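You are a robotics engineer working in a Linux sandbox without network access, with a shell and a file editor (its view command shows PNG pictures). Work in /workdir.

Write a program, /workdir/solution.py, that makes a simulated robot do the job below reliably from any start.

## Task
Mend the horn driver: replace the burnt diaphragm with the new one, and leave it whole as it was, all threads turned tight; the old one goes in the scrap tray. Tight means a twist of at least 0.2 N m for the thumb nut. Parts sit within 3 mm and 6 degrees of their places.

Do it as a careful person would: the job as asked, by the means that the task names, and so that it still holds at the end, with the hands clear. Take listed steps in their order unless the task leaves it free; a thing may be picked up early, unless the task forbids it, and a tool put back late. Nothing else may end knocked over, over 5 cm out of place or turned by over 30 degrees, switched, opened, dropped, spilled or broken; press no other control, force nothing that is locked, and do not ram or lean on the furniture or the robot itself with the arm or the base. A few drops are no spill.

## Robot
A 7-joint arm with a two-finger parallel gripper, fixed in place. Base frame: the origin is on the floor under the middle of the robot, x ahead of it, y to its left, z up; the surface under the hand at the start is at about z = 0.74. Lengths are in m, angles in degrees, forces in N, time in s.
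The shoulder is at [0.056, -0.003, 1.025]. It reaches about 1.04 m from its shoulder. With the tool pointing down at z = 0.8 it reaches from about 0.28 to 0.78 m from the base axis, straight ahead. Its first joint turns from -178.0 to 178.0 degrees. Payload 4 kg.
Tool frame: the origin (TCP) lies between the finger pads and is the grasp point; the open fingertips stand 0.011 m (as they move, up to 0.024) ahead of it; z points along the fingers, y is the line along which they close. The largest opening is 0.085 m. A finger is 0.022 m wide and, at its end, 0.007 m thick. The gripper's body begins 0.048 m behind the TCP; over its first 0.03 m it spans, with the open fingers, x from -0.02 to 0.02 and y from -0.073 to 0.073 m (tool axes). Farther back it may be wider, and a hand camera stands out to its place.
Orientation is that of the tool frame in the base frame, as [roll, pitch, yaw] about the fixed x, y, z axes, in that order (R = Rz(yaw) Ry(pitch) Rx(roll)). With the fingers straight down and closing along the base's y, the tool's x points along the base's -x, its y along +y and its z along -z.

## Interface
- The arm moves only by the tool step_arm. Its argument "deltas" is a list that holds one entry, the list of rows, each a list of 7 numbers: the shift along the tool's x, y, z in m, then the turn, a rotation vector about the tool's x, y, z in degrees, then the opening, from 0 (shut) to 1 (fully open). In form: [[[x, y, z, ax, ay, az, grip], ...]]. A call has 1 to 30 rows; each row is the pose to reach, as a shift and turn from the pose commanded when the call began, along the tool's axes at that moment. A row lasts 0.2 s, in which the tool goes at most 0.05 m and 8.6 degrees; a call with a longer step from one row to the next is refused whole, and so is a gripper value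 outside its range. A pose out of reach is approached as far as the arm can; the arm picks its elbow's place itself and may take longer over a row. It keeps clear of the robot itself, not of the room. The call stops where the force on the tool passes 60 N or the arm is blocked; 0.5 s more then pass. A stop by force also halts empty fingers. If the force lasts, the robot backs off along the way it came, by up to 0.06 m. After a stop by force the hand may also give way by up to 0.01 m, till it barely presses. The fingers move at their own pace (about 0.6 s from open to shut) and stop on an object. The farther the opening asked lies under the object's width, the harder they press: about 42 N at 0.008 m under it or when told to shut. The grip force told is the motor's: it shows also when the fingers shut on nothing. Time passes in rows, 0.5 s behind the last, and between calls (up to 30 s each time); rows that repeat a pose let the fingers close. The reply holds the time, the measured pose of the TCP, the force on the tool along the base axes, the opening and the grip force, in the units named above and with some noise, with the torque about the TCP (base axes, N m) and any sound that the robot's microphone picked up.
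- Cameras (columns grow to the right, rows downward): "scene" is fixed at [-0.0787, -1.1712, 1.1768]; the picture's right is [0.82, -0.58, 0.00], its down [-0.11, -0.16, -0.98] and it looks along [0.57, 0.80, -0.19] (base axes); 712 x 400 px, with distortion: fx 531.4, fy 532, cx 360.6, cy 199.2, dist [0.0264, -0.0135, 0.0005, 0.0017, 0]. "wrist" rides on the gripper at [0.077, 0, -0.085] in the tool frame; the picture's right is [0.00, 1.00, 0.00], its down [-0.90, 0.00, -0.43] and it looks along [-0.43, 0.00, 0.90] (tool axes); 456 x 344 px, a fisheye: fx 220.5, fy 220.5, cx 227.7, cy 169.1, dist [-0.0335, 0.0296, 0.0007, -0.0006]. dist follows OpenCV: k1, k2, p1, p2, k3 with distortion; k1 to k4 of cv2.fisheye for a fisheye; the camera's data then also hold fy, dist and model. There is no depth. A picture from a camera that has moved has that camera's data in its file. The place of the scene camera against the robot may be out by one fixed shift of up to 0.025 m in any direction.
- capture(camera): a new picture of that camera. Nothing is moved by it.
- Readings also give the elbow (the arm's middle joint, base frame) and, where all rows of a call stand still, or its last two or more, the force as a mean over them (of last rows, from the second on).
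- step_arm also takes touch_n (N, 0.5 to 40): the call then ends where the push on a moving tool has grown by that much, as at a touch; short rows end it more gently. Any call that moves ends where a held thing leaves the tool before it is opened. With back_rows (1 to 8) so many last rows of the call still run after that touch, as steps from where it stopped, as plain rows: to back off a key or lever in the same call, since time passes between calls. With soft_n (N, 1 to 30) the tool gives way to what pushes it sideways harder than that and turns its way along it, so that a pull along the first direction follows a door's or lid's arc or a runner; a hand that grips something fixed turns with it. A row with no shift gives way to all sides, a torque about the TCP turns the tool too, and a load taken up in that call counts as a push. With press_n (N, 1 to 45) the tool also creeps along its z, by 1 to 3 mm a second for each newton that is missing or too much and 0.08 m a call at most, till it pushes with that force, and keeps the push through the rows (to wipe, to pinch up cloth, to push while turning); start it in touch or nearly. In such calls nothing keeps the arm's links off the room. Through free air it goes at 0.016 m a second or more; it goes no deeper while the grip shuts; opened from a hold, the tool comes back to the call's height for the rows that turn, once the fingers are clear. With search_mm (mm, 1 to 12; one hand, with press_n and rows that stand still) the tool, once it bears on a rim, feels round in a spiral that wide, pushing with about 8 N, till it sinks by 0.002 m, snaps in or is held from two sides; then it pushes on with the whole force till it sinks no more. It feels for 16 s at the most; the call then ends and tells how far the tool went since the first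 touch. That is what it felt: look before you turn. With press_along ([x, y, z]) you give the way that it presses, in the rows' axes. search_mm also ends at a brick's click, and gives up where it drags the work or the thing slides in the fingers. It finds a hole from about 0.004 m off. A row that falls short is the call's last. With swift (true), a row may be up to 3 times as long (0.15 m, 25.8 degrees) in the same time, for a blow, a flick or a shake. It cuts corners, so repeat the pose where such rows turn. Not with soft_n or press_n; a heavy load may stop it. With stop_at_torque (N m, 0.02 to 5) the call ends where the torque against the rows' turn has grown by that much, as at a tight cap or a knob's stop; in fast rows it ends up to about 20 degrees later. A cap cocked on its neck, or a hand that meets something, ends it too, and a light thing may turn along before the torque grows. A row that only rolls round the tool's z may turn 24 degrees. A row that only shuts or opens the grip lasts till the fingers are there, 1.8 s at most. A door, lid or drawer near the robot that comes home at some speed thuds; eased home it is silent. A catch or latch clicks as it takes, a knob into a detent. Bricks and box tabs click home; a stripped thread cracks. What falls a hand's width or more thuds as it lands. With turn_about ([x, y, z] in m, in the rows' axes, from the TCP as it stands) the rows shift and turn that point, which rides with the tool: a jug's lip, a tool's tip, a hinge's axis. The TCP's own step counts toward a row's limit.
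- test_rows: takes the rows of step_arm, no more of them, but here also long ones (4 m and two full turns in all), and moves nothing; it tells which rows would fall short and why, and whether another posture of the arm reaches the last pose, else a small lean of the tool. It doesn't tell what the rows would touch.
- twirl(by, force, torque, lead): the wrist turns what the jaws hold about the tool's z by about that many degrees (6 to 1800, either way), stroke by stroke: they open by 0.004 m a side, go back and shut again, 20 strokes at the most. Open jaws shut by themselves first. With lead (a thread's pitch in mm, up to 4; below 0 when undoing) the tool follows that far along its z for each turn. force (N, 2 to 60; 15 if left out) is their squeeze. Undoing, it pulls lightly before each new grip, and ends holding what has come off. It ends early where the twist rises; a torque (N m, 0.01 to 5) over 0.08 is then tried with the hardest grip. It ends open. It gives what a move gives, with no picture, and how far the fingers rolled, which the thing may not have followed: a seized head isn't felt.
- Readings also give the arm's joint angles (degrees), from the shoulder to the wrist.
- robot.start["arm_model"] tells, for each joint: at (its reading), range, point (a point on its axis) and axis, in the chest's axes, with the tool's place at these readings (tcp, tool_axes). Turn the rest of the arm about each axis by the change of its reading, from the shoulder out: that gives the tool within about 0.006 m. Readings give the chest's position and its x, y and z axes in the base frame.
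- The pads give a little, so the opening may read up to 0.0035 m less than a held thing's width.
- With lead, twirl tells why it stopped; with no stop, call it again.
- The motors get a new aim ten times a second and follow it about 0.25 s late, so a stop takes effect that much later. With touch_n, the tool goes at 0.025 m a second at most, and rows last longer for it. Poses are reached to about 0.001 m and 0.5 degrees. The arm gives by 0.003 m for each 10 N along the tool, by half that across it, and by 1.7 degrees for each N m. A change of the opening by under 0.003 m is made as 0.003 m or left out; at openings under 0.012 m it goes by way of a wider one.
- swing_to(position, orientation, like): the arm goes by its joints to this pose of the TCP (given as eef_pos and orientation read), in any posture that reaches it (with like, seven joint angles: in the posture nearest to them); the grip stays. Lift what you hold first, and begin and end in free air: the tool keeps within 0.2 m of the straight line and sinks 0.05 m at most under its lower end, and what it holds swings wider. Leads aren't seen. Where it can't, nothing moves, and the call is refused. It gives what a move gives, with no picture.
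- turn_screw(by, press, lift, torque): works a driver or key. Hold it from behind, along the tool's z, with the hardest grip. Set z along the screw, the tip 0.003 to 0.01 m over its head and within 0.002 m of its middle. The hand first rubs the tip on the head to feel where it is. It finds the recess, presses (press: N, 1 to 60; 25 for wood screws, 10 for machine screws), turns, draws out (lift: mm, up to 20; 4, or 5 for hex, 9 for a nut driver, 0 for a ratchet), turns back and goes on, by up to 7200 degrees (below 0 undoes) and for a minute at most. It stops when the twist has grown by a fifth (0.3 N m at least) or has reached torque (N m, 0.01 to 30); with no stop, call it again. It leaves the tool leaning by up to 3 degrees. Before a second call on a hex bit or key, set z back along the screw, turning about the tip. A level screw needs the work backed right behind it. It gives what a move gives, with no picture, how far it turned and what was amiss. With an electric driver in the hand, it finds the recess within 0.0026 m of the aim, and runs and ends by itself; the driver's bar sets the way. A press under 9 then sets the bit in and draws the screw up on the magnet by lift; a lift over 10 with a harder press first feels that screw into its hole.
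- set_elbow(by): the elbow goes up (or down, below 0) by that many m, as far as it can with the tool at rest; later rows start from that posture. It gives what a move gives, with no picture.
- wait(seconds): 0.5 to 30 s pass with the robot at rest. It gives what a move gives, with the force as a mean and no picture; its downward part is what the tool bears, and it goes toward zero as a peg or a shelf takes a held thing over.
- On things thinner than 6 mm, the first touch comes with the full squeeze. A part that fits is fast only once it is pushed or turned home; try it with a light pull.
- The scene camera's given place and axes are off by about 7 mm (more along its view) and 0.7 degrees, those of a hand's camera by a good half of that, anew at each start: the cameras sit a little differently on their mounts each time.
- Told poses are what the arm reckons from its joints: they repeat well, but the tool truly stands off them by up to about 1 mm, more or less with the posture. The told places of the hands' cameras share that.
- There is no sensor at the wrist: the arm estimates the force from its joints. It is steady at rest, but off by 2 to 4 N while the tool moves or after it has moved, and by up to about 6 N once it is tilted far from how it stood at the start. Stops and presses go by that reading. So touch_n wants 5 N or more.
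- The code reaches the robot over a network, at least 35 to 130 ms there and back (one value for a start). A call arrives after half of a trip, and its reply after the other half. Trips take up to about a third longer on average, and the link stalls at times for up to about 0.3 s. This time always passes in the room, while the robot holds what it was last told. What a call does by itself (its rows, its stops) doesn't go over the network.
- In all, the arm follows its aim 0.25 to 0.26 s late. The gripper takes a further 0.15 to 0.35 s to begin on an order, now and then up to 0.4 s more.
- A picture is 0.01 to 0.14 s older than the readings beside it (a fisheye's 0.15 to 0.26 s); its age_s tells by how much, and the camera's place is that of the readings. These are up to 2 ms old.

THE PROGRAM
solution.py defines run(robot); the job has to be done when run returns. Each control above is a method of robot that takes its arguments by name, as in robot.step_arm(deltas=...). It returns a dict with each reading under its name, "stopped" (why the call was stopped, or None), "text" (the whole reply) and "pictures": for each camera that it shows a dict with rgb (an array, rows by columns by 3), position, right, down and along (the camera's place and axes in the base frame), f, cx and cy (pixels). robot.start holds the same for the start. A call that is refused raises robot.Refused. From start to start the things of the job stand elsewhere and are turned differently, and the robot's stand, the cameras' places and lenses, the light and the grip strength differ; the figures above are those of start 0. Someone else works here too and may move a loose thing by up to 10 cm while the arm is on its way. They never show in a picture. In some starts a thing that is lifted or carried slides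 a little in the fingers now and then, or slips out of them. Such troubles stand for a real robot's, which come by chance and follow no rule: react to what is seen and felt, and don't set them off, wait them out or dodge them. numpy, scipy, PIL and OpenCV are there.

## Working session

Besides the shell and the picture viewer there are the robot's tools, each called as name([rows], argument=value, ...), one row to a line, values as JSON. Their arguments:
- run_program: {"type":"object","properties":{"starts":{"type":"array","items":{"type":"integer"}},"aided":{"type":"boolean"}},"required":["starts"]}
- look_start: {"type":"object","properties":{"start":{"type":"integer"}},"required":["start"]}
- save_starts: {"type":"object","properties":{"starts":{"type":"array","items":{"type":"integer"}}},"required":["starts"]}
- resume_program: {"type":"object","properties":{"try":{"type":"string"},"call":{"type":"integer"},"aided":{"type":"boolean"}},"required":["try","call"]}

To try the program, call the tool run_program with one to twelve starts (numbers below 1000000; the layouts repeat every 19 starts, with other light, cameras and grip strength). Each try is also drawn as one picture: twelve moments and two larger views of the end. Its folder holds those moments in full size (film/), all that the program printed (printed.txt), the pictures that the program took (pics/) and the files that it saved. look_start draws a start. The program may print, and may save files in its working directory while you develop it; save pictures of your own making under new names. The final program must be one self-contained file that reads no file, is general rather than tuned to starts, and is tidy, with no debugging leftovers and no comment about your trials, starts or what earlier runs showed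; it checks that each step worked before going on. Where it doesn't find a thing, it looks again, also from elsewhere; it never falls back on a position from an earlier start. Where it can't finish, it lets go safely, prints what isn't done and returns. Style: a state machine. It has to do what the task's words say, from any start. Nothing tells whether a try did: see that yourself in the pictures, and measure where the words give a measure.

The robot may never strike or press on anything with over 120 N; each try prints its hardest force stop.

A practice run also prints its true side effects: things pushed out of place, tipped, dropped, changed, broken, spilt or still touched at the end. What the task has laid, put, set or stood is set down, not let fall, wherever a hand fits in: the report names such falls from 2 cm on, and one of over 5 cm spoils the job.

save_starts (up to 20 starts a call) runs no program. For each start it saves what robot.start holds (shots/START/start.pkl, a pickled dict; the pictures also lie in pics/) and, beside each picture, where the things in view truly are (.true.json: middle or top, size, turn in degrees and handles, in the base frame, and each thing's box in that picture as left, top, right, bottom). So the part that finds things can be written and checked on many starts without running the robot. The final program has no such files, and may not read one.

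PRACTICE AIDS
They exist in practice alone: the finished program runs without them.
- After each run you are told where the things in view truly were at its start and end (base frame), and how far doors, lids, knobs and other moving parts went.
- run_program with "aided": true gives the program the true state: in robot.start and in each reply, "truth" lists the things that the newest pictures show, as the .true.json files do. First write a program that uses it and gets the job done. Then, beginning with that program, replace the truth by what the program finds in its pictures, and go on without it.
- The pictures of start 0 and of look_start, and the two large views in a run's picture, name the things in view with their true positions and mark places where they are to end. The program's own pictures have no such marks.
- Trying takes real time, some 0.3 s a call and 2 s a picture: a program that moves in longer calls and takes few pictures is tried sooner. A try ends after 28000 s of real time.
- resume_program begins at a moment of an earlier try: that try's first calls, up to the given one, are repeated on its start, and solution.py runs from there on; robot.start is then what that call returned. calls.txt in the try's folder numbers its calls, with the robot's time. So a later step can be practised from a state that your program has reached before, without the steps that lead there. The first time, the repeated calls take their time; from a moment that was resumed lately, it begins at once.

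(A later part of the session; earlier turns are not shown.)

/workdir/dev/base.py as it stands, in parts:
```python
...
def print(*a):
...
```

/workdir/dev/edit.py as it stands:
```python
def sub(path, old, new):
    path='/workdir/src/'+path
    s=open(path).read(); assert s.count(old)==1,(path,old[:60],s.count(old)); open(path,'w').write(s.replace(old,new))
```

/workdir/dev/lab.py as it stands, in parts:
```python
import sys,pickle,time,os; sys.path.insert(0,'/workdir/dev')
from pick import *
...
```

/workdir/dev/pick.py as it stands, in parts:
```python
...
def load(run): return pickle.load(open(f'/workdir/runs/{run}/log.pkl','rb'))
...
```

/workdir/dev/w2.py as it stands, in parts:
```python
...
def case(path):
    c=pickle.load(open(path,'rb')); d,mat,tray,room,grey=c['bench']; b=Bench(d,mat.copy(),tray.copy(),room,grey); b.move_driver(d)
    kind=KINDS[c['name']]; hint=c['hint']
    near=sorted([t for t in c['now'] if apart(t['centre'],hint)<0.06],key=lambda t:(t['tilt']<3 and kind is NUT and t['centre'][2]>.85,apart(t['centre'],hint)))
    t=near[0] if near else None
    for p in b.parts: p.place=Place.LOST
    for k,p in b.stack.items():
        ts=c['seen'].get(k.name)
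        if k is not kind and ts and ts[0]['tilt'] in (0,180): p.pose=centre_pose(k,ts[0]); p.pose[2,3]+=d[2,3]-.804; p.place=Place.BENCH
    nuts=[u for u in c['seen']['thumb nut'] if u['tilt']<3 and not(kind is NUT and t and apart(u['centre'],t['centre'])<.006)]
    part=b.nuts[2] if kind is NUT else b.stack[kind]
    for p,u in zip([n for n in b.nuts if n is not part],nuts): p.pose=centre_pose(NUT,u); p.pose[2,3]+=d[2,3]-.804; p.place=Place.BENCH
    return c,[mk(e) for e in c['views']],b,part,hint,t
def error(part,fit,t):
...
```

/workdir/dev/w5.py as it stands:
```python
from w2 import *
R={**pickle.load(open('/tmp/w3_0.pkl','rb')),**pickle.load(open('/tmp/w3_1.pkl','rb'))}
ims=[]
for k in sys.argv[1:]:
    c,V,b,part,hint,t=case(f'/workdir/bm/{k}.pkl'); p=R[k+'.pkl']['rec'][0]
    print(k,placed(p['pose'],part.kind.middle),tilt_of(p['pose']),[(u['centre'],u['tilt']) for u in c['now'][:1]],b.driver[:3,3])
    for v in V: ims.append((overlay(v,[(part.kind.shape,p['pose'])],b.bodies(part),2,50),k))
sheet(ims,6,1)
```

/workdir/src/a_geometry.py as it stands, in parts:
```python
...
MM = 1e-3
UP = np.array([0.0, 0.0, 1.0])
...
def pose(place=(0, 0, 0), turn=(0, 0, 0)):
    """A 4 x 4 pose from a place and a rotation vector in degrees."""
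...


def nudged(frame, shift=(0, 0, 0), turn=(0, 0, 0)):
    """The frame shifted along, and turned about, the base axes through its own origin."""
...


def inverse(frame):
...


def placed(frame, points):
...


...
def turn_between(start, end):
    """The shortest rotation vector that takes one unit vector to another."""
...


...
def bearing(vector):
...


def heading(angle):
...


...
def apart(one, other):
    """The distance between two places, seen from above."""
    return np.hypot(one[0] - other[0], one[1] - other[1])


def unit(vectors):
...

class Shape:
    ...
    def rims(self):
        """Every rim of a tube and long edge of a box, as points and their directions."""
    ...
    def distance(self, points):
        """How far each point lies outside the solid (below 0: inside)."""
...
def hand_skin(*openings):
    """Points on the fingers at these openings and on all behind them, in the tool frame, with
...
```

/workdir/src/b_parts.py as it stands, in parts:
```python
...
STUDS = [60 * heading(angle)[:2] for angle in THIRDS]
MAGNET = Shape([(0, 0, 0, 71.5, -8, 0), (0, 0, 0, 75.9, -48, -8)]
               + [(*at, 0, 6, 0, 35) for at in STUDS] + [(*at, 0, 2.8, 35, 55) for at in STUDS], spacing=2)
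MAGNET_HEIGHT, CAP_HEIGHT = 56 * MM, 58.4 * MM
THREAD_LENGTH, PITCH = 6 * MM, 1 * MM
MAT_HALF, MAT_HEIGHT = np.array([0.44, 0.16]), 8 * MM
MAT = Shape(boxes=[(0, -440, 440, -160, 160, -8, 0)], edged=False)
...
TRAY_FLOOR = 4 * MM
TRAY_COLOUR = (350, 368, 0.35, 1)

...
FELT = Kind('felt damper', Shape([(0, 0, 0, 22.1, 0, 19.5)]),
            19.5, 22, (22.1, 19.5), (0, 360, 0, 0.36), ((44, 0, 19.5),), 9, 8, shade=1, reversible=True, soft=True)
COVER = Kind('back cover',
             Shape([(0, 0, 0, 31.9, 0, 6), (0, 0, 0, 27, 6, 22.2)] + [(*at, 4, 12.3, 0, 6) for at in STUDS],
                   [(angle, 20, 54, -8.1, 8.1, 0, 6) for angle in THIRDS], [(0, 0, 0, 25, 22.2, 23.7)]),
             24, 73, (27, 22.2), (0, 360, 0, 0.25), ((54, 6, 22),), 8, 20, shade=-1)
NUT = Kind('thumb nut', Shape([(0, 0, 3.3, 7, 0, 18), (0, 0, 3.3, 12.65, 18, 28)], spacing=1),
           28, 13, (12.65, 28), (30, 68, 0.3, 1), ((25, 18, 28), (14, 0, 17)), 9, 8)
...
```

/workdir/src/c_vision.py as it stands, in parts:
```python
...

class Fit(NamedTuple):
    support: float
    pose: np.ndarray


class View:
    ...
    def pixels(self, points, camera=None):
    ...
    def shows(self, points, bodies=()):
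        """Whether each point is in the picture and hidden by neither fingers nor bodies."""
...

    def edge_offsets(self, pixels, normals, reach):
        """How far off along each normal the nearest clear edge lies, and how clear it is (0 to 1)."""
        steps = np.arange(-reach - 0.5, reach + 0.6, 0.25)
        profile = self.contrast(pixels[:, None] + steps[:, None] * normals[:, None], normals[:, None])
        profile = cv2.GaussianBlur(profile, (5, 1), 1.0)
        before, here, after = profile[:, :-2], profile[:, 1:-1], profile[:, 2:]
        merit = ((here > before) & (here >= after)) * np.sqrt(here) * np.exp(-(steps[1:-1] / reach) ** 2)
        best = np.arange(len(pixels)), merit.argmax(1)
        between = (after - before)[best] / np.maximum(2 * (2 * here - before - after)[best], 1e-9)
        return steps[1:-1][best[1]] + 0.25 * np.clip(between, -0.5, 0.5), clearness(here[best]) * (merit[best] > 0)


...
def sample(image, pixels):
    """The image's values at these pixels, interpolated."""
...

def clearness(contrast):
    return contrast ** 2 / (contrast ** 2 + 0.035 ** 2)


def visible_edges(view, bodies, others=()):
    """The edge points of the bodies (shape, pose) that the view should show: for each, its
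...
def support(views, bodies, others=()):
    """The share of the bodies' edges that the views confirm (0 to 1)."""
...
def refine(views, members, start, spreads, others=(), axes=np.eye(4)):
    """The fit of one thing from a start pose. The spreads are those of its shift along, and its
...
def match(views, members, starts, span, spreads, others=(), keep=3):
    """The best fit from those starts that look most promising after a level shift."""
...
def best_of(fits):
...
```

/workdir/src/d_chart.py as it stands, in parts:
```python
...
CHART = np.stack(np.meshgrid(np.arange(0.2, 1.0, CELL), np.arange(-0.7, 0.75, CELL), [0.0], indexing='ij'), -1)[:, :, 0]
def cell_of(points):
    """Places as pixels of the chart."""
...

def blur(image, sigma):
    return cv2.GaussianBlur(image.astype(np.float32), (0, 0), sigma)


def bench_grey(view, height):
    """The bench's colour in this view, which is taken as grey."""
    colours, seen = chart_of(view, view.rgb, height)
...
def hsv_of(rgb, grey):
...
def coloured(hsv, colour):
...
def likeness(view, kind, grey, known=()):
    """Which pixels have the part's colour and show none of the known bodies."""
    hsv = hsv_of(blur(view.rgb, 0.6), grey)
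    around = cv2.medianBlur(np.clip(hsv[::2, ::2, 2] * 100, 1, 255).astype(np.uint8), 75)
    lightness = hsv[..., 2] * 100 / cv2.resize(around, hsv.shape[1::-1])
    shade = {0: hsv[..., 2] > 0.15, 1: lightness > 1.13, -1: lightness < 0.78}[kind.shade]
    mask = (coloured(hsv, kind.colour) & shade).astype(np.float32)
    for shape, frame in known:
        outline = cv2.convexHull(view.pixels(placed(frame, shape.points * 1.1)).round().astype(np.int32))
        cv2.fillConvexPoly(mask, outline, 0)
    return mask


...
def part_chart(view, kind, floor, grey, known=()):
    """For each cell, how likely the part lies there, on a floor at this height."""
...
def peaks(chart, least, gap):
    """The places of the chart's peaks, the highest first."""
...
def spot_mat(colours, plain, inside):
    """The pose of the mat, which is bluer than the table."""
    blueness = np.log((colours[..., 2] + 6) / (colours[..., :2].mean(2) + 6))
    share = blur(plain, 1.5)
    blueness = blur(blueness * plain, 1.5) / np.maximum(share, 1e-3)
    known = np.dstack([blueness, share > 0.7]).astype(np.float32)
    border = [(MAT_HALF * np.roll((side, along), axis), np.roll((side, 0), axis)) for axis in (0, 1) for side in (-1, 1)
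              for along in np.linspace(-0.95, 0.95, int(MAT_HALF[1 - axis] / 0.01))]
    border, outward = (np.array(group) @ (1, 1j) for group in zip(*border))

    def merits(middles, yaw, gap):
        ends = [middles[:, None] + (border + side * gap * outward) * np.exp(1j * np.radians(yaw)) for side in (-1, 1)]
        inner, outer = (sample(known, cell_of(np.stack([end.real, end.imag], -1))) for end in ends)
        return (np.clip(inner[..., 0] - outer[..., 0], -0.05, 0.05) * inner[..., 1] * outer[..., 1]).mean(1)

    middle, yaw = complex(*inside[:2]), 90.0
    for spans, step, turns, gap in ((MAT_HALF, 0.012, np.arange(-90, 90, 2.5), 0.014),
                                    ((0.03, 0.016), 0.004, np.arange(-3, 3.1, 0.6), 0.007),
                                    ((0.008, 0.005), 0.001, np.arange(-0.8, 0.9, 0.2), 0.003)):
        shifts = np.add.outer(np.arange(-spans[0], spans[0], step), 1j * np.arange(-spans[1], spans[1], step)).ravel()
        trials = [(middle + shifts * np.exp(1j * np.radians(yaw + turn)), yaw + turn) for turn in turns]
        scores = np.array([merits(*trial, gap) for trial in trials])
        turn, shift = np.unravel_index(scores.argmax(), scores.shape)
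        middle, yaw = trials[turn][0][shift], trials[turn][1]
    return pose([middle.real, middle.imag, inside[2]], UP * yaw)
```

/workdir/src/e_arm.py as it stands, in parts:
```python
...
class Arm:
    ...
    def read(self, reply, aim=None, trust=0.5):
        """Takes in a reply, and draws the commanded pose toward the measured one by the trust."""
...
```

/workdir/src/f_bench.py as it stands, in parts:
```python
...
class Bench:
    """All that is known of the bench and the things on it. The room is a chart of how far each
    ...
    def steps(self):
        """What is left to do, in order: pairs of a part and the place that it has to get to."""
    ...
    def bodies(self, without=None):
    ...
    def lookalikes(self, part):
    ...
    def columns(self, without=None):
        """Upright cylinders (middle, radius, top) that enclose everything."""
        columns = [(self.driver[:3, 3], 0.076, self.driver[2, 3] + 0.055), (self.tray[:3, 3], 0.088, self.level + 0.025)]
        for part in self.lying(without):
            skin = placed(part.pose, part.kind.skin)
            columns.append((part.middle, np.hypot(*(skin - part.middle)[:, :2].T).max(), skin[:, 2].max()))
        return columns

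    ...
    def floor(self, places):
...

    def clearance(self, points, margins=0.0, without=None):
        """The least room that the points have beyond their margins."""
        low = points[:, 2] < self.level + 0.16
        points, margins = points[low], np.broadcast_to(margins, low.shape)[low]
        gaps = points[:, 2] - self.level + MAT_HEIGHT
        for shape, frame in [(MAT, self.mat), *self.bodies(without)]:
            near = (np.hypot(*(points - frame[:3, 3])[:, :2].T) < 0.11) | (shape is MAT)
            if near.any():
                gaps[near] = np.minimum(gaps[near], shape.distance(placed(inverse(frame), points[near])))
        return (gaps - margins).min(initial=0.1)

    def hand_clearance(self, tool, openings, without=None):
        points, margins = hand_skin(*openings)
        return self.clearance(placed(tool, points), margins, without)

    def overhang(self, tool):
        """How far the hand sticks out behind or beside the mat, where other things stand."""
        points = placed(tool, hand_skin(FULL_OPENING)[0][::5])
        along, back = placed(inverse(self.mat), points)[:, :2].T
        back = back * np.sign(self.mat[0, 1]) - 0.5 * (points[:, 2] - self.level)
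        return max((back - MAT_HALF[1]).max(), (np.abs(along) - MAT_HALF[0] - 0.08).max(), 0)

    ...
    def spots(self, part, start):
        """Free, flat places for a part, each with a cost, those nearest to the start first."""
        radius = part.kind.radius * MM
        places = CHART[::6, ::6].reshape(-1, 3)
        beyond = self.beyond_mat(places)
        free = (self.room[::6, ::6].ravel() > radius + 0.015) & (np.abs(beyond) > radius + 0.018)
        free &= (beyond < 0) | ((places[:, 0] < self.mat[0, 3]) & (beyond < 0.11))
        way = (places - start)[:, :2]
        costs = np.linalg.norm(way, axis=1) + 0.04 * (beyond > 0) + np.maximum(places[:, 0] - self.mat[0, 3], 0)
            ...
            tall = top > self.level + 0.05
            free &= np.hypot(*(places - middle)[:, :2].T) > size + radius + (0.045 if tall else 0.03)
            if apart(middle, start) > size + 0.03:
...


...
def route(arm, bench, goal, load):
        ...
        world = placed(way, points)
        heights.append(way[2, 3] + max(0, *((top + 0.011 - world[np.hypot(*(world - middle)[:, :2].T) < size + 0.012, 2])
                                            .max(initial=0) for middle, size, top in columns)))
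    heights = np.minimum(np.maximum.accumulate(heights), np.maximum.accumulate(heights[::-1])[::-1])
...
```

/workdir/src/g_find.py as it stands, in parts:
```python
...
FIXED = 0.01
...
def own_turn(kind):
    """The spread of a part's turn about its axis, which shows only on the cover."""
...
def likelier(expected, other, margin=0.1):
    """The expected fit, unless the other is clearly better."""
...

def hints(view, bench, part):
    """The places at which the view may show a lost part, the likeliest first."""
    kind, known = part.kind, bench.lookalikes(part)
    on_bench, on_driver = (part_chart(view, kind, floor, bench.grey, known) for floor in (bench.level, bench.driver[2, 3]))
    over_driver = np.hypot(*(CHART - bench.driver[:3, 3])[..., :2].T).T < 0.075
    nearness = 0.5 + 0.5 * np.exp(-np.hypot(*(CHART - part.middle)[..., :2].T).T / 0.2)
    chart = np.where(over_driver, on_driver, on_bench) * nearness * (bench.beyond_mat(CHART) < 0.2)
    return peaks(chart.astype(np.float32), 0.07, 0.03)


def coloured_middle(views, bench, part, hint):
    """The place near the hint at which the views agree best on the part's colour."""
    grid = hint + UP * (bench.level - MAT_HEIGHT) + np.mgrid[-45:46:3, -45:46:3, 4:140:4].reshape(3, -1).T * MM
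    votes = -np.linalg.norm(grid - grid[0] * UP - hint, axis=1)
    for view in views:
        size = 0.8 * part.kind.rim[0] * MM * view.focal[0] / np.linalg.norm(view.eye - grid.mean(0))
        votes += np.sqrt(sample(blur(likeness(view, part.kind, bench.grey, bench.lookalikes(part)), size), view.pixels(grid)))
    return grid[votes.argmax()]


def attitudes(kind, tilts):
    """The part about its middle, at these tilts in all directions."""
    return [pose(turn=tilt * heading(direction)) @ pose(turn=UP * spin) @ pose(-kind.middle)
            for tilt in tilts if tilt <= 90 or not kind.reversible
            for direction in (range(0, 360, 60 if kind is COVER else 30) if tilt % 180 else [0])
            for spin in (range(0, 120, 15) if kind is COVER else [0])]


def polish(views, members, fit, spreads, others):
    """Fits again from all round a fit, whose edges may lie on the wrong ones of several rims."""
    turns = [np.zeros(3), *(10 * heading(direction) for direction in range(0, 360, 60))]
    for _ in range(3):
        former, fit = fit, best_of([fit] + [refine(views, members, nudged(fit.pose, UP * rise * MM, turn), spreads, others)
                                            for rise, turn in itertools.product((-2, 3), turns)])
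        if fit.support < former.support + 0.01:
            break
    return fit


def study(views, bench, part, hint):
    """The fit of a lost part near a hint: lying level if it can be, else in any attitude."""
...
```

View /tmp/m.png

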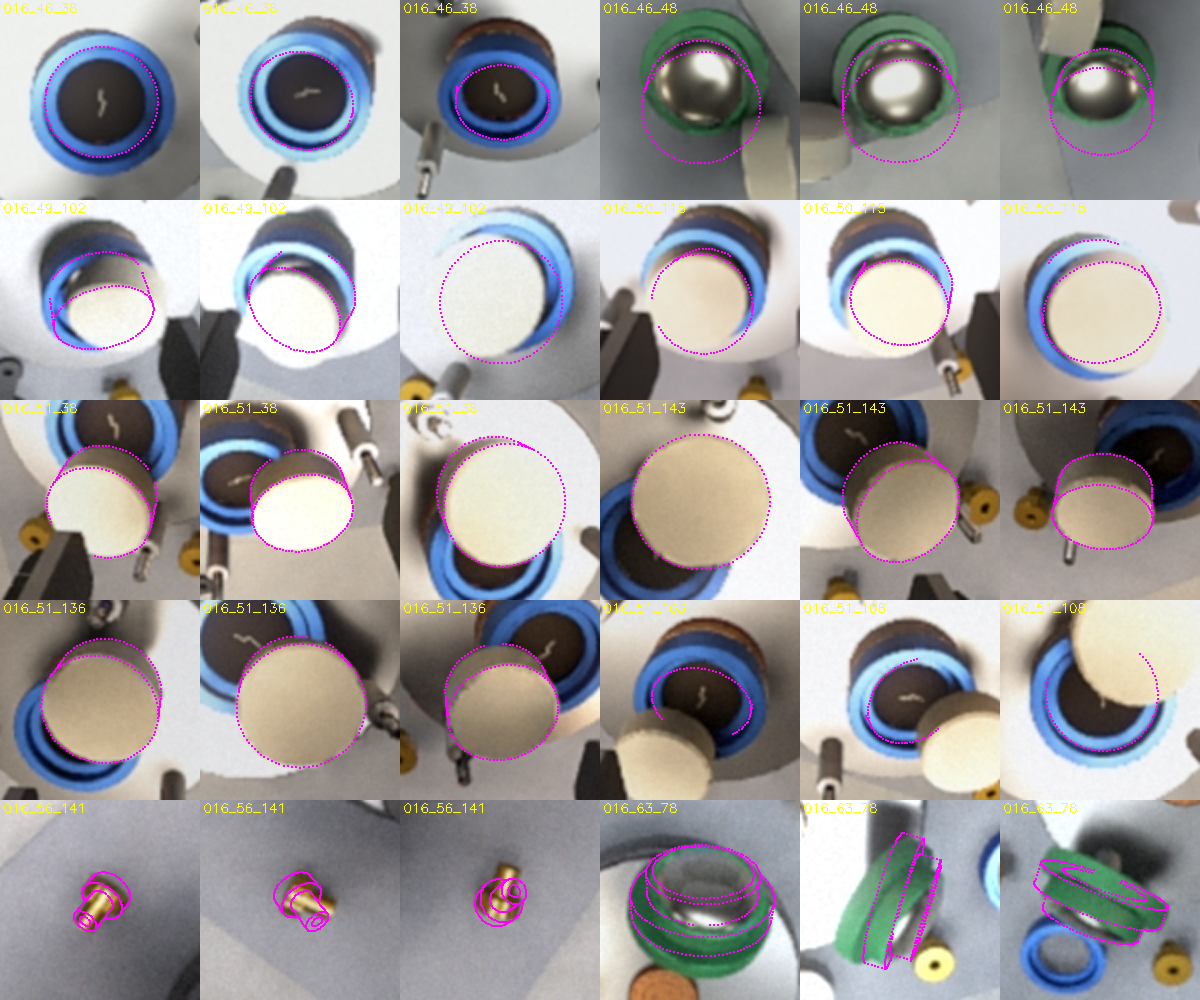

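```bash
cd /workdir; cp -r src /tmp/src_016; cat > /tmp/ed.py <<'EOF'
import sys; sys.path.insert(0,'/workdir/dev')
from edit import sub
sub('b_parts.py',"""               + [(*at, 0, 6, 0, 35) for at in STUDS] + [(*at, 0, 2.8, 35, 55) for at in STUDS], spacing=2)""",
"""               + [(*at, 0, 6, 0, 35) for at in STUDS] + [(*at, 0, 2.8, 35, 55) for at in STUDS],
               rounded=[(0, 0, 0, 18, 0, 6)], spacing=2)""")
sub('b_parts.py',"""             24, 73, (27, 22.2), (0, 360, 0, 0.25), ((54, 6, 22),), 8, 20, shade=-1)""",
"""             24, 73, (27, 22.2), (0, 360, 0, 0.25), ((54, 6, 22), (63.8, 0, 6)), 8, 20, shade=-1)""")
sub('c_vision.py',"""    def edge_offsets(self, pixels, normals, reach):""",
'''    def grain(self):
        """How clearly and which way edges run round each pixel, as a vector at twice their normal's angle."""
        xx, xy, yy = np.moveaxis(self.slopes, -1, 0)
        return cv2.resize(blur(np.dstack([xx - yy, 2 * xy]) / (xx + yy + FAINT ** 2)[..., None], 2.5), self.rgb.shape[1::-1])

    def edge_offsets(self, pixels, normals, reach):''')
sub('c_vision.py',"""class Fit(NamedTuple):""","""FAINT = 0.035


class Fit(NamedTuple):""")
sub('c_vision.py',"""def clearness(contrast):
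    return contrast ** 2 / (contrast ** 2 + 0.035 ** 2)""","""def blur(image, sigma):
    return cv2.GaussianBlur(image.astype(np.float32), (0, 0), sigma)


def clearness(contrast):
    return contrast ** 2 / (contrast ** 2 + FAINT ** 2)""")
sub('d_chart.py',"""def blur(image, sigma):
    return cv2.GaussianBlur(image.astype(np.float32), (0, 0), sigma)


""","")
sub('d_chart.py','''    """The pose of the mat, which is bluer than the table."""''','''    """The pose of the mat, which is bluer than the table. Its y points away from the robot."""''')
sub('d_chart.py',"complex(*inside[:2]), 90.0","complex(*inside[:2]), -90.0")
sub('f_bench.py',"""    def clearance(self, points, margins=0.0, without=None):
        \"\"\"The least room that the points have beyond their margins.\"\"\"
        low = points[:, 2] < self.level + 0.16
        points, margins = points[low], np.broadcast_to(margins, low.shape)[low]
        gaps = points[:, 2] - self.level + MAT_HEIGHT
        for shape, frame in [(MAT, self.mat), *self.bodies(without)]:
            near = (np.hypot(*(points - frame[:3, 3])[:, :2].T) < 0.11) | (shape is MAT)
            if near.any():
                gaps[near] = np.minimum(gaps[near], shape.distance(placed(inverse(frame), points[near])))
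        return (gaps - margins).min(initial=0.1)

    def hand_clearance(self, tool, openings, without=None):
        points, margins = hand_skin(*openings)
        return self.clearance(placed(tool, points), margins, without)
""",'''    def gaps(self, points, without=None):
        """How far each point is from the table and all that is on it."""
        gaps = points[:, 2] - self.level + MAT_HEIGHT
        for shape, frame in [(MAT, self.mat), *self.bodies(without)]:
            near = (gaps < 0.17) & ((np.hypot(*(points - frame[:3, 3])[:, :2].T) < 0.11) | (shape is MAT))
            if near.any():
                gaps[near] = np.minimum(gaps[near], shape.distance(placed(inverse(frame), points[near])))
        return gaps

    def relief(self, place, part):
        """A chart of the height of what a part could rest on round this place."""
        near = apart(CHART, place) < 0.07 + part.kind.radius * MM
        levels = self.level + np.arange(-9, 130, 2) * MM
        filled = self.gaps((CHART[near][:, None] + np.outer(levels, UP)).reshape(-1, 3), part) < 0
        heights = np.full(near.shape, self.level, np.float32)
        heights[near] = (filled.reshape(-1, len(levels)) * levels).max(1) + MM
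        return heights

    def hand_clearance(self, tool, openings, without=None):
        """The least room that the hand has beyond its margins."""
        points, margins = hand_skin(*openings)
        return (self.gaps(placed(tool, points), without) - margins).min()

    def over_mat(self, places):
        """The nearest places over which the hand keeps clear of the things behind and beside the mat."""
        return placed(self.mat, np.clip(placed(inverse(self.mat), places), (-0.42, -0.25, -1), (0.42, 0.13, 1)))
''')
sub('f_bench.py',"""        back = back * np.sign(self.mat[0, 1]) - 0.5 * (points[:, 2] - self.level)
        return max((back - MAT_HALF[1]).max(), (np.abs(along) - MAT_HALF[0] - 0.08).max(), 0)""",
"""        back -= 0.5 * (points[:, 2] - self.level)
        return max((back - MAT_HALF[1]).max(), (np.abs(along) - MAT_HALF[0] - 0.08).max(), 0)""")
sub('a_geometry.py','''    """The distance between two places, seen from above."""
    return np.hypot(one[0] - other[0], one[1] - other[1])''','''    """The distance between places, seen from above."""
    return np.linalg.norm(np.subtract(one, other)[..., :2], axis=-1)''')
sub('f_bench.py',"((np.hypot(*(points - frame[:3, 3])[:, :2].T) < 0.11)","((apart(points, frame[:3, 3]) < 0.11)")
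sub('f_bench.py',"np.hypot(*(skin - part.middle)[:, :2].T).max()","apart(skin, part.middle).max()")
sub('f_bench.py',"np.hypot(*(places - middle)[:, :2].T) > size","apart(places, middle) > size")
sub('f_bench.py',"""max(0, *((top + 0.011 - world[np.hypot(*(world - middle)[:, :2].T) < size + 0.012, 2])
                                            .max(initial=0) for middle, size, top in columns)))""",
"""max((top + 0.011 - world[apart(world, middle) < size + 0.012, 2]).max(initial=0)
                                       for middle, size, top in columns))""")
s=open('/workdir/src/g_find.py').read()
s=s[:s.index('def hints(view')]+'''def hints(view, bench, part):
    """The places at which the view may show a lost part, the likeliest first."""
    kind, known = part.kind, bench.lookalikes(part)
    on_bench, on_driver = (part_chart(view, kind, floor, bench.grey, known) for floor in (bench.level, bench.driver[2, 3]))
    chart = np.where(apart(CHART, bench.driver[:3, 3]) < 0.075, on_driver, on_bench)
    chart *= (0.5 + 0.5 * np.exp(-apart(CHART, part.middle) / 0.2)) * (apart(CHART, bench.over_mat(CHART)) < 0.1)
    return peaks(chart, 0.07, 0.03)


def attitudes(kind, tilts):
    """The part about its middle, at these tilts in all directions."""
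    return [pose(turn=tilt * heading(direction)) @ pose(turn=UP * spin) @ pose(-kind.middle)
            for tilt in tilts if tilt <= 90 or not kind.reversible
            for direction in (range(0, 360, 30) if tilt % 180 else [0])
            for spin in (range(0, 120, 15) if kind is COVER else [0])]


class Study:
    """Finds the pose of a lost part from close views of a place near it."""

    def __init__(self, views, bench, part, hint):
        self.views, self.bench, self.part, self.kind, self.hint = views, bench, part, part.kind, hint
        self.others = [(shape, frame) for shape, frame in bench.bodies(part) if apart(frame[:3, 3], hint) < 0.2]
        self.tints = [cv2.dilate(coloured(hsv_of(blur(view.rgb, 0.6), bench.grey), self.kind.colour).astype(np.float32)
                                 if self.kind is FELT else likeness(view, self.kind, bench.grey), None) for view in views]

    def best(self):
        """The part lying level if it can be, else in any attitude."""
        free = self.polish(best_of(self.fit(start, 8) for start in self.candidates()[:48]))
        starts = [start for attitude in attitudes(self.kind, (0, 180))
                  for place in (placed(free.pose, self.kind.middle), self.hint) for start in self.laid(attitude, place)]
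        level = match(self.views, self.kind.members, starts, 8 * MM,
                      (3, 3, FIXED, FIXED, FIXED, own_turn(self.kind)), self.others, 5)
        return likelier(self.judged(level), free, 0.04)

    def candidates(self):
        """For each attitude, the resting pose that suits the views best. The likeliest come first."""
        relief = self.bench.relief(self.hint, self.part)
        places = self.hint + np.mgrid[-45:46:3, -45:46:3, 0:1].reshape(3, -1).T * MM
        grains = [view.grain() * blur(1 + tint, 1.5)[..., None] for view, tint in zip(self.views, self.tints)]
        fits = []
        for attitude in attitudes(self.kind, (0, 15, 30, 45, 60, 75, 90, 110, 130, 148, 164, 180)):
            skin = placed(attitude, self.kind.skin)
            skin = skin[skin[:, 2] < np.median(skin[:, 2]) + MM][::1 + len(skin) // 300] * (0.93, 0.93, 1)
            rests = places + np.outer((sample(relief, cell_of(places[:, None] + skin)) - skin[:, 2]).max(1), UP)
            votes = np.zeros(len(rests))
            for view, grain in zip(self.views, grains):
                _, points, _, normals = visible_edges(view, [(self.kind.shape, nudged(attitude, np.median(rests, 0)))])
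                some = slice(None, None, 1 + len(points) // 50)
                x, y = normals[some].T
                found = sample(grain, view.pixels(rests[:, None] + placed(attitude, points[some])))
                votes += (found * np.c_[x * x - y * y, 2 * x * y]).sum((1, 2)) / (len(x) + 5)
            fits.append(Fit(votes.max(), nudged(attitude, rests[votes.argmax()])))
        return [fit.pose for fit in sorted(fits, key=lambda fit: -fit.support)]

    def laid(self, attitude, place):
        """The part over a place, resting on each of the floors that it may have there."""
        bench, frame = self.bench, nudged(attitude, place * (1, 1, 0))
        skin = placed(frame, self.kind.skin)
        floors = [bench.floor(skin)]
        if apart(place, bench.driver[:3, 3]) < 0.075:
            floors = [bench.driver[2, 3], (bench.driver @ self.part.seat)[2, 3] + THREAD_LENGTH * (self.kind is NUT)]
        return [nudged(frame, UP * (floor - skin[:, 2]).max()) for floor in floors]

    def fit(self, start, turn):
        return self.judged(refine(self.views, self.kind.members, start, (3, 3, 3, turn, turn, turn), self.others))

    def polish(self, fit):
        """Fits again from all round a fit, whose edges may lie on the wrong ones of several rims."""
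        turns = [np.zeros(3), *(10 * heading(direction) for direction in range(0, 360, 60))]
        for _ in range(3):
            former, fit = fit, best_of([fit] + [self.fit(nudged(fit.pose, UP * rise * MM, turn), 8)
                                                for rise, turn in itertools.product((-2, 3), turns)])
            if fit.support < former.support + 0.01:
                break
        return fit

    def judged(self, fit):
        """The fit with less support if its edges lack the part's colour, or if it floats or sinks in."""
        edges = [visible_edges(view, [(self.kind.shape, fit.pose)], self.others)[2] for view in self.views]
        tinted = np.concatenate([[0], *map(sample, self.tints, edges)]).mean()
        gap = abs(self.bench.gaps(placed(fit.pose, self.kind.skin), self.part).min())
        return Fit(fit.support * min(0.25 + 1.5 * tinted, 1) - 0.04 * max(gap / MM - 3, 0), fit.pose)
'''
open('/workdir/src/g_find.py','w').write(s)
EOF
python /tmp/ed.py
python - <<'EOF'
s=open('/workdir/dev/w2.py').read()
s=s.replace("b=Bench(d,mat.copy(),tray.copy(),room,grey)","mat=mat@pose(turn=UP*180*(mat[0,1]<0)); b=Bench(d,mat.copy(),tray.copy(),room,grey)")
s=s.replace("apart(t['centre'],hint)<0.06],key","apart(t['centre'],hint)<0.075],key")
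s=s.replace("key=lambda t:(t['tilt']<3 and kind is NUT and t['centre'][2]>.85,","key=lambda t:(t['tilt']<3 and kind is NUT and t['centre'][2]>.85 and apart(t['centre'],hint)>.02,")
open('/workdir/dev/w2.py','w').write(s)
EOF
cat > dev/w6.py <<'EOF'
from w2 import *
HARD='46_38 46_41 46_45 46_48 46_59 46_62 46_76 48_54 48_10 48_63 49_102 49_105 49_109 49_41 49_202 50_115 50_118 50_181 51_108 51_111 51_115 51_136 51_143 51_38 53_16 56_141 56_171 57_22 58_86 58_124 61_101 61_192 63_125 63_128 63_34 63_53 63_75 63_78 71_139 71_125'.split()
files=sorted(glob.glob('/workdir/bm/*.pkl')) if sys.argv[2]=='all' else [f'/workdir/bm/016_{k}.pkl' for k in (HARD if sys.argv[2]=='hard' else sys.argv[2:])]
out={}
for f in files[int(sys.argv[1])%2::1 if sys.argv[1]=='2' else 2]:
    c,V,b,part,hint,t=case(f); t0=time.time(); S=Study(V,b,part,hint); r=S.best(); e=error(part,r,t)
    raw=support(V,[(part.kind.shape,r.pose)],S.others); ok=e is not None and e[0]<4 and abs(e[1])<6
    print(('ok  ' if r.support>.5 else 'WEAK') if ok else 'MISS' if t and r.support<.38 else 'none' if r.support<.38 else 'FALSE',os.path.basename(f)[:-4],part.kind.name[:8],t and t['tilt'],'old',c['old'],'new %.2f raw %.2f'%(r.support,raw),e and np.round(e),'%.0fs'%(time.time()-t0),flush=True)
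    out[os.path.basename(f)]=dict(rec=[dict(pose=r.pose)])
pickle.dump(out,open(f'/tmp/w3_{int(sys.argv[1])%2}.pkl','wb'))
EOF
cat > dev/bm.sh <<'EOF'
cd /workdir; export OMP_NUM_THREADS=1 OPENBLAS_NUM_THREADS=1
python dev/w6.py 0 "$@" > /tmp/w6_0.txt 2>&1 & python dev/w6.py 1 "$@" > /tmp/w6_1.txt 2>&1; wait; cat /tmp/w6_?.txt | sort
EOF
bash dev/bm.sh hard
```

```text
FALSE 016_46_38 felt dam None old 0.14 new 0.52 raw 0.52 None 10s
FALSE 016_46_45 felt dam None old 0.18 new 0.52 raw 0.52 None 9s
FALSE 016_46_59 felt dam None old 0.21 new 0.43 raw 0.43 None 11s
FALSE 016_46_76 felt dam None old 0.2 new 0.41 raw 0.41 None 8s
FALSE 016_50_115 felt dam 21 old 0.18 new 0.43 raw 0.43 [ 6. -1.] 8s
FALSE 016_51_108 felt dam 0 old 0.16 new 0.38 raw 0.39 [34. 26.] 7s
FALSE 016_51_111 felt dam None old 0.21 new 0.43 raw 0.43 None 6s
FALSE 016_71_125 thumb nu 0 old 0.81 new 0.81 raw 0.81 [1. 7.] 10s
MISS 016_49_102 felt dam 24 old 0.19 new 0.36 raw 0.36 [  6. -24.] 7s
MISS 016_49_109 felt dam 24 old 0.17 new 0.36 raw 0.36 [  8. -24.] 11s
MISS 016_63_128 back cov 68 old 0.18 new 0.29 raw 0.29 [ 0. -9.] 51s
MISS 016_63_78 new diap 58 old 0.51 new 0.32 raw 0.32 [ 6. 16.] 14s
WEAK 016_49_41 back cov 0 old 0.65 new 0.43 raw 0.43 [1. 0.] 51s
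WEAK 016_63_125 back cov 68 old 0.18 new 0.28 raw 0.28 [0. 3.] 51s
WEAK 016_63_34 back cov 0 old 0.63 new 0.37 raw 0.37 [0. 0.] 50s
none 016_46_62 felt dam None old 0.03 new 0.33 raw 0.33 None 6s
none 016_48_10 new diap None old 0.64 new 0.11 raw 0.54 None 14s
none 016_50_181 felt dam None old 0.22 new 0.35 raw 0.35 None 8s
none 016_63_53 cork gas None old 0.14 new 0.23 raw 0.24 None 9s
none 016_71_139 thumb nu None old 0.27 new 0.38 raw 0.38 None 9s
ok   016_46_41 felt dam 90 old 0.49 new 0.58 raw 0.58 [ 0. -1.] 8s
ok   016_46_48 felt dam 90 old 0.2 new 0.51 raw 0.51 [ 1. -1.] 7s
ok   016_48_54 cork gas 0 old 0.66 new 0.63 raw 0.63 [1. 0.] 10s
ok   016_48_63 burnt di 0 old 0.65 new 0.64 raw 0.64 [1. 0.] 13s
ok   016_49_105 felt dam 24 old 0.36 new 0.51 raw 0.51 [ 1. -1.] 7s
ok   016_49_202 back cov 180 old 0.63 new 0.63 raw 0.63 [ 1. -0.] 49s
ok   016_50_118 felt dam 21 old 0.31 new 0.59 raw 0.59 [ 3. -2.] 7s
ok   016_51_115 felt dam 0 old 0.15 new 0.64 raw 0.64 [2. 2.] 8s
ok   016_51_136 felt dam 0 old 0.22 new 0.66 raw 0.66 [2. 0.] 8s
ok   016_51_143 felt dam 0 old 0.2 new 0.59 raw 0.59 [1. 6.] 9s
ok   016_51_38 felt dam 0 old 0.26 new 0.65 raw 0.65 [2. 2.] 11s
ok   016_53_16 thumb nu 0 old 0.72 new 0.72 raw 0.72 [0. 0.] 11s
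ok   016_56_141 thumb nu 90 old 0.61 new 0.61 raw 0.61 [ 1. -0.] 11s
ok   016_56_171 thumb nu 0 old 0.76 new 0.76 raw 0.76 [2. 0.] 11s
ok   016_57_22 thumb nu 0 old 0.7 new 0.66 raw 0.74 [1. 6.] 11s
ok   016_58_124 back cov 68 old 0.34 new 0.61 raw 0.61 [0. 0.] 55s
ok   016_58_86 cork gas 180 old 0.82 new 0.82 raw 0.82 [2. 0.] 9s
ok   016_61_101 new diap 43 old 0.41 new 0.51 raw 0.51 [ 2. -3.] 13s
ok   016_61_192 felt dam 0 old 0.54 new 0.54 raw 0.54 [0. 0.] 7s
ok   016_63_75 new diap 58 old 0.41 new 0.53 raw 0.53 [ 1. -0.] 15s
```

```bash
cd /workdir; python dev/w5.py 016_49_41 016_63_34 016_63_125 016_63_128 016_58_124 016_63_78 | cut -c1-200; sed -i 's/,b.bodies(part),2,50)/,b.bodies(part),*((1,100) if part.kind is COVER else (2,50)))/' dev/w5.py;  python dev/w5.py 016_49_41 016_63_34 016_63_125 016_63_128 016_58_124 016_63_78 >/dev/null
```

```text
016_49_41 [0.62 0.29 0.76] 0.00029241591585623154 [([0.632, 0.295, 0.76], 0)] [0.62 0.1  0.8 ]
016_63_34 [0.62 0.23 0.76] 9.053221864340395e-05 [([0.634, 0.228, 0.76], 0)] [0.64 0.07 0.8 ]
016_63_125 [0.62 0.13 0.84] 71.2689128225096 [([0.639, 0.134, 0.834], 68)] [0.64 0.07 0.8 ]
016_63_128 [0.63 0.14 0.84] 59.27579388718304 [([0.639, 0.134, 0.834], 68)] [0.64 0.07 0.8 ]
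016_58_124 [ 0.53 -0.07  0.84] 68.20794524109917 [([0.526, -0.066, 0.85], 68)] [ 0.57 -0.02  0.8 ]
016_63_78 [0.59 0.02 0.84] 73.91220976405035 [([0.588, 0.025, 0.841], 58)] [0.64 0.07 0.8 ]
```

View /tmp/m.png

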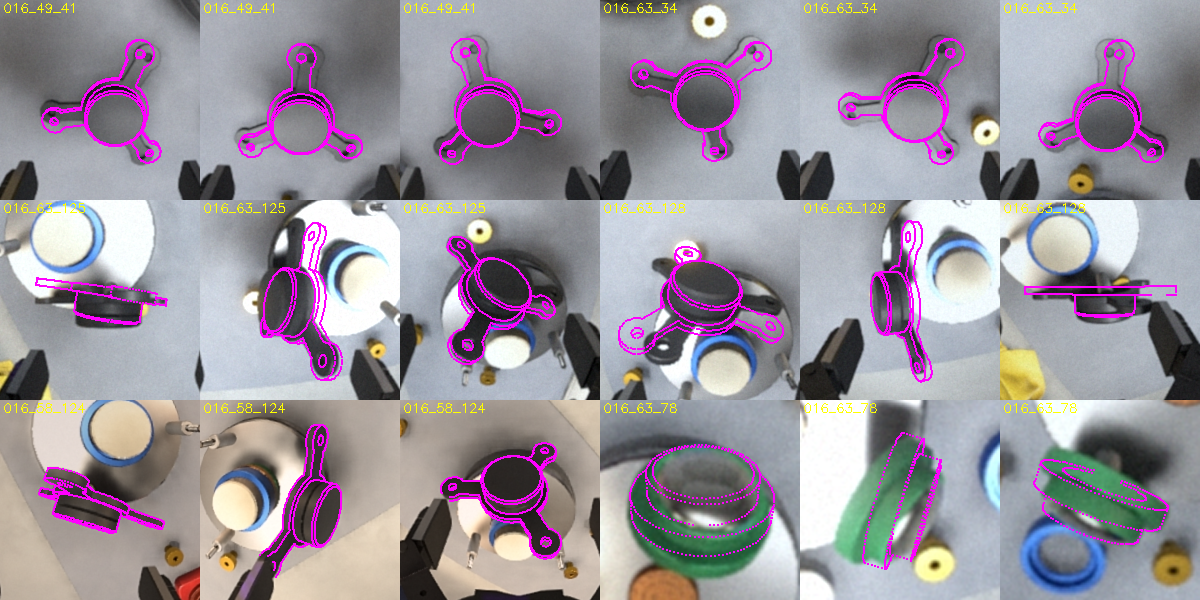

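```bash
cd /workdir; cat > dev/a.py <<'EOF'
from w2 import *
for f in sorted(glob.glob('/workdir/bm/*.pkl')):
    c=pickle.load(open(f,'rb'))
    if c['name']!='felt damper' or not c['now'] or c['now'][0]['tilt']%180 or apart(c['now'][0]['centre'],c['hint'])>.06: continue
    c,V,b,part,hint,t=case(f); m=np.array(t['centre']); out=[]
    for v in V[:2]:
        hsv=hsv_of(blur(v.rgb,.6),b.grey); top=m+UP*.0097+np.array([heading(a)*.015 for a in range(0,360,30)]); e=unit((v.eye-m)*(1,1,0)); wall=m+.022*np.array([heading(bearing(e)+a) for a in (-30,-15,0,15,30)])
        plate=b.driver[:3,3]+np.array([heading(a)*.05 for a in range(0,360,20)]); plate=plate[v.shows(plate,b.bodies())]
        table=b.mat[:3,3]+np.array([[-.2,y,-.008] for y in np.arange(-.3,.3,.03)]); table=table[v.shows(table,b.bodies())]
        out+=[' '.join('%3.0f %.2f %.2f|'%tuple(np.median(sample(hsv,v.pixels(p)),0)) if len(p) else '      -      |' for p in (top,wall,plate,table))]
    print(os.path.basename(f)[4:-4].ljust(7),'  ||  '.join(out))
EOF
python dev/a.py
```

```text
44_72    43 0.19 1.25|  37 0.21 0.65|  31 0.19 0.44|  51 0.06 1.08|  ||   48 0.18 1.27|  33 0.31 0.40|  48 0.06 1.25|  56 0.06 1.05|
46_152   44 0.15 1.18|  43 0.13 0.45| 274 0.01 1.26|  47 0.04 1.07|  ||   43 0.13 1.25|  35 0.18 0.48|  31 0.04 0.78|  53 0.04 1.03|
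50_46    57 0.11 1.19|  35 0.13 0.57| 103 0.09 1.26|  64 0.03 0.93|  ||   60 0.11 1.29|  33 0.17 0.70|  51 0.09 1.07|  61 0.04 1.03|
51_115   76 0.08 1.40|  31 0.16 0.63|  60 0.07 1.06|  48 0.04 1.07|  ||   64 0.10 1.38|  32 0.22 0.71| 212 0.12 1.55|  48 0.04 1.13|
51_136   43 0.18 1.05|  27 0.09 0.56|  49 0.06 0.85|  50 0.04 1.01|  ||   42 0.16 1.08|  36 0.16 0.64| 213 0.12 1.36|  49 0.03 1.05|
53_109   41 0.19 1.30|  36 0.08 0.71|  27 0.08 0.62|  48 0.06 1.21|  ||   46 0.17 1.43|  23 0.15 0.55|  32 0.07 0.83|  50 0.06 1.12|
53_36    43 0.18 1.35|  35 0.21 0.56| 146 0.01 1.47|  49 0.06 1.13|  ||   66 0.10 1.47|  61 0.29 0.68|  32 0.08 0.86|  49 0.05 1.22|
56_101   46 0.19 1.30|  42 0.10 0.55|  37 0.13 1.08|  55 0.05 1.11|  ||   51 0.14 1.45|  34 0.19 0.56|  60 0.04 1.23|  57 0.05 1.11|
57_45    53 0.07 1.04|  37 0.10 0.63|  28 0.05 0.68|  51 0.03 1.01|  ||   38 0.01 1.04|  15 0.09 0.53|  39 0.01 1.04|  50 0.03 0.98|
58_112  103 0.03 1.30|  38 0.20 0.77|  57 0.04 1.03|  53 0.05 1.06|  ||  114 0.02 1.34|  37 0.24 0.70| 214 0.04 1.39|  53 0.06 1.12|
61_192   65 0.09 1.03|  38 0.10 0.73|  34 0.05 0.83|  55 0.03 0.96|  ||  202 0.06 1.08|  34 0.16 0.67| 204 0.06 1.09|  53 0.03 0.98|
63_41    45 0.14 1.31|  39 0.11 0.72|  27 0.09 0.61|  54 0.04 1.06|  ||   50 0.10 1.25|  39 0.17 0.58|  43 0.04 1.23|  50 0.04 1.00|
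```

```bash
cd /workdir; cat > /tmp/ed.py <<'EOF'
import sys; sys.path.insert(0,'/workdir/dev')
from edit import sub
sub('d_chart.py',"""    shade = {0: hsv[..., 2] > 0.15, 1: lightness > 1.13, -1: lightness < 0.78}[kind.shade]""",
"""    cream = coloured(hsv, CREAM) & (hsv[..., 2] > 0.85)
    shade = {0: hsv[..., 2] > 0.15, 1: (lightness > 1.13) | cream, -1: lightness < 0.78}[kind.shade]""")
sub('b_parts.py',"TRAY_COLOUR = (350, 368, 0.35, 1)","TRAY_COLOUR, CREAM = (350, 368, 0.35, 1), (32, 70, 0.11, 0.3)")
s=open('/workdir/src/g_find.py').read()
s=s[:s.index('class Study')]+'''class Study:
    """Finds the pose of a lost part from close views of a place near it."""

    def __init__(self, views, bench, part, hint):
        self.views, self.bench, self.part, self.kind, self.hint = views, bench, part, part.kind, hint
        self.others = [(shape, frame) for shape, frame in bench.bodies(part) if apart(frame[:3, 3], hint) < 0.2]
        self.tints = [cv2.dilate(likeness(view, self.kind, bench.grey), None) for view in views]
        self.grains = [view.grain() * blur(1 + tint, 1.5)[..., None] for view, tint in zip(views, self.tints)]
        self.shakes = np.random.default_rng(0).normal(size=(400, 6))

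    def best(self):
        """The part lying level if it can be, else in any attitude."""
        fits = [self.fit(self.settled(start), 8) for start in self.candidates()[:24]]
        free = self.polished(best_of(fits))
        level = best_of(self.fit(start, FIXED) for fit in (free, *fits[:3]) for start in self.levelled(fit.pose))
        return likelier(level, free, 0.06)

    def votes(self, frames):
        """How well the coarse edges of the views suit each of these poses, which are much alike."""
        votes = np.zeros(len(frames))
        for view, grain in zip(self.views, self.grains):
            _, points, _, normals = visible_edges(view, [(self.kind.shape, frames[len(frames) // 2])])
            some = slice(None, None, 1 + len(points) // 50)
            x, y = normals[some].T
            found = sample(grain, view.pixels(points[some] @ frames[:, :3, :3].transpose(0, 2, 1) + frames[:, None, :3, 3]))
            votes += (found * np.c_[x * x - y * y, 2 * x * y]).sum((1, 2)) / (len(x) + 5)
        return votes

    def candidates(self):
        """For each attitude, the best pose in which the part rests on something. The likeliest come first."""
        relief = self.bench.relief(self.hint, self.part)
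        places = self.hint + np.mgrid[-45:46:3, -45:46:3, 0:1].reshape(3, -1).T * MM
        fits = []
        for attitude in attitudes(self.kind):
            skin = placed(attitude, self.kind.skin)
            skin = skin[skin[:, 2] < np.median(skin[:, 2]) + MM][::1 + len(skin) // 300] * (0.93, 0.93, 1)
            frames = np.tile(attitude, (len(places), 1, 1))
            frames[:, :3, 3] += places + np.outer((sample(relief, cell_of(places[:, None] + skin)) - skin[:, 2]).max(1), UP)
            votes = self.votes(frames)
            fits.append(Fit(votes.max(), frames[votes.argmax()]))
        return [fit.pose for fit in sorted(fits, key=lambda fit: -fit.support)]

    def settled(self, frame):
        """The pose drawn toward the best of many round it, in ever smaller steps."""
        for size in (1, 1, 0.7, 0.5, 0.3):
            shakes = self.shakes * size * (2 * MM, 2 * MM, 3 * MM, 6, 6, 6)
            frames = np.tile(frame, (len(shakes), 1, 1))
            frames[:, :3, :3] = Rotation.from_rotvec(shakes[:, 3:], degrees=True).as_matrix() @ frame[:3, :3]
            frames[:, :3, 3] += shakes[:, :3]
            frame = nudged(frame, *shakes[np.argsort(-self.votes(frames))[:5]].mean(0).reshape(2, 3))
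        return frame

    def levelled(self, frame):
        """The pose made level, on each of the floors that the part may have there."""
        bench, middle = self.bench, placed(frame, self.kind.middle)
        frame = nudged(frame, turn=turn_between(frame[:3, 2], UP * np.sign(frame[2, 2])))
        frame = nudged(frame, middle - placed(frame, self.kind.middle))
        skin = placed(frame, self.kind.skin)
        floors = [bench.floor(skin)]
        if apart(middle, bench.driver[:3, 3]) < 0.075:
            floors = [bench.driver[2, 3], (bench.driver @ self.part.seat)[2, 3] + THREAD_LENGTH * (self.kind is NUT)]
        return [nudged(frame, UP * (floor - skin[:, 2]).max()) for floor in floors]

    def polished(self, fit):
        """Fits again from all round a fit, whose edges may lie on the wrong ones of several rims."""
        turns = [np.zeros(3), *(10 * heading(direction) for direction in range(0, 360, 60))]
        for _ in range(3):
            former, fit = fit, best_of([fit] + [self.fit(nudged(fit.pose, UP * rise * MM, turn), 8)
                                                for rise, turn in itertools.product((-2, 3), turns)])
            if fit.support < former.support + 0.01:
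                break
        return fit

    def fit(self, start, play):
        """The fit from a start, with this play in height and tilt. It has less support if its edges
        lack the part's colour, or if it floats or sinks in."""
        share, frame = refine(self.views, self.kind.members, start, (3, 3, play / 3, play, play, 5), self.others)
        edges = [visible_edges(view, [(self.kind.shape, frame)], self.others)[2] for view in self.views]
        tinted = np.concatenate([[0], *map(sample, self.tints, edges)]).mean()
        gap = abs(self.bench.gaps(placed(frame, self.kind.skin), self.part).min())
        return Fit(share * min(0.25 + 2 * tinted, 1) - 0.04 * max(gap / MM - 3, 0), frame)
'''
s=s.replace('''def attitudes(kind, tilts):
    """The part about its middle, at these tilts in all directions."""''','''def attitudes(kind):
    """The part about its middle, at all tilts in all directions."""''').replace("for tilt in tilts if tilt","for tilt in (0, 15, 30, 45, 60, 75, 90, 110, 130, 148, 164, 180) if tilt")
open('/workdir/src/g_find.py','w').write(s)
EOF
python /tmp/ed.py; bash dev/bm.sh hard
```

```text
FALSE 016_46_38 felt dam None old 0.14 new 0.45 raw 0.57 None 7s
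FALSE 016_46_45 felt dam None old 0.18 new 0.53 raw 0.53 None 7s
FALSE 016_51_108 felt dam 0 old 0.16 new 0.38 raw 0.42 [35. 10.] 9s
FALSE 016_51_111 felt dam None old 0.21 new 0.42 raw 0.42 None 7s
FALSE 016_71_139 thumb nu None old 0.27 new 0.39 raw 0.39 None 8s
WEAK 016_46_48 felt dam 90 old 0.2 new 0.36 raw 0.51 [ 1. -1.] 6s
none 016_46_59 felt dam None old 0.21 new 0.36 raw 0.46 None 10s
none 016_46_62 felt dam None old 0.03 new 0.22 raw 0.22 None 6s
none 016_46_76 felt dam None old 0.2 new 0.17 raw 0.37 None 9s
none 016_48_10 new diap None old 0.64 new 0.12 raw 0.47 None 14s
none 016_50_181 felt dam None old 0.22 new 0.16 raw 0.51 None 6s
none 016_63_53 cork gas None old 0.14 new 0.30 raw 0.33 None 11s
ok   016_46_41 felt dam 90 old 0.49 new 0.58 raw 0.58 [ 0. -1.] 6s
ok   016_48_54 cork gas 0 old 0.66 new 0.64 raw 0.64 [1. 0.] 10s
ok   016_48_63 burnt di 0 old 0.65 new 0.65 raw 0.65 [1. 0.] 11s
ok   016_49_102 felt dam 24 old 0.19 new 0.54 raw 0.54 [1. 1.] 8s
ok   016_49_105 felt dam 24 old 0.36 new 0.51 raw 0.51 [ 1. -1.] 8s
ok   016_49_109 felt dam 24 old 0.17 new 0.55 raw 0.55 [1. 1.] 9s
ok   016_49_202 back cov 180 old 0.63 new 0.63 raw 0.63 [ 1. -0.] 41s
ok   016_49_41 back cov 0 old 0.65 new 0.65 raw 0.65 [1. 0.] 43s
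ok   016_50_115 felt dam 21 old 0.18 new 0.52 raw 0.52 [ 3. -3.] 6s
ok   016_50_118 felt dam 21 old 0.31 new 0.59 raw 0.59 [ 3. -2.] 8s
ok   016_51_115 felt dam 0 old 0.15 new 0.65 raw 0.65 [2. 2.] 8s
ok   016_51_136 felt dam 0 old 0.22 new 0.66 raw 0.66 [2. 0.] 7s
ok   016_51_143 felt dam 0 old 0.2 new 0.59 raw 0.59 [1. 6.] 8s
ok   016_51_38 felt dam 0 old 0.26 new 0.65 raw 0.65 [2. 2.] 7s
ok   016_53_16 thumb nu 0 old 0.72 new 0.72 raw 0.72 [0. 0.] 9s
ok   016_56_141 thumb nu 90 old 0.61 new 0.61 raw 0.61 [ 1. -0.] 10s
ok   016_56_171 thumb nu 0 old 0.76 new 0.76 raw 0.76 [2. 0.] 10s
ok   016_57_22 thumb nu 0 old 0.7 new 0.70 raw 0.70 [0. 0.] 10s
ok   016_58_124 back cov 68 old 0.34 new 0.61 raw 0.61 [0. 0.] 47s
ok   016_58_86 cork gas 180 old 0.82 new 0.82 raw 0.82 [2. 0.] 9s
ok   016_61_101 new diap 43 old 0.41 new 0.51 raw 0.51 [ 2. -3.] 11s
ok   016_61_192 felt dam 0 old 0.54 new 0.54 raw 0.54 [0. 0.] 8s
ok   016_63_125 back cov 68 old 0.18 new 0.54 raw 0.54 [0. 1.] 47s
ok   016_63_128 back cov 68 old 0.18 new 0.54 raw 0.54 [0. 1.] 44s
ok   016_63_34 back cov 0 old 0.63 new 0.58 raw 0.58 [0. 0.] 41s
ok   016_63_75 new diap 58 old 0.41 new 0.53 raw 0.53 [ 1. -1.] 13s
ok   016_63_78 new diap 58 old 0.51 new 0.51 raw 0.51 [1. 0.] 13s
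ok   016_71_125 thumb nu 0 old 0.81 new 0.75 raw 0.75 [0. 0.] 9s
```

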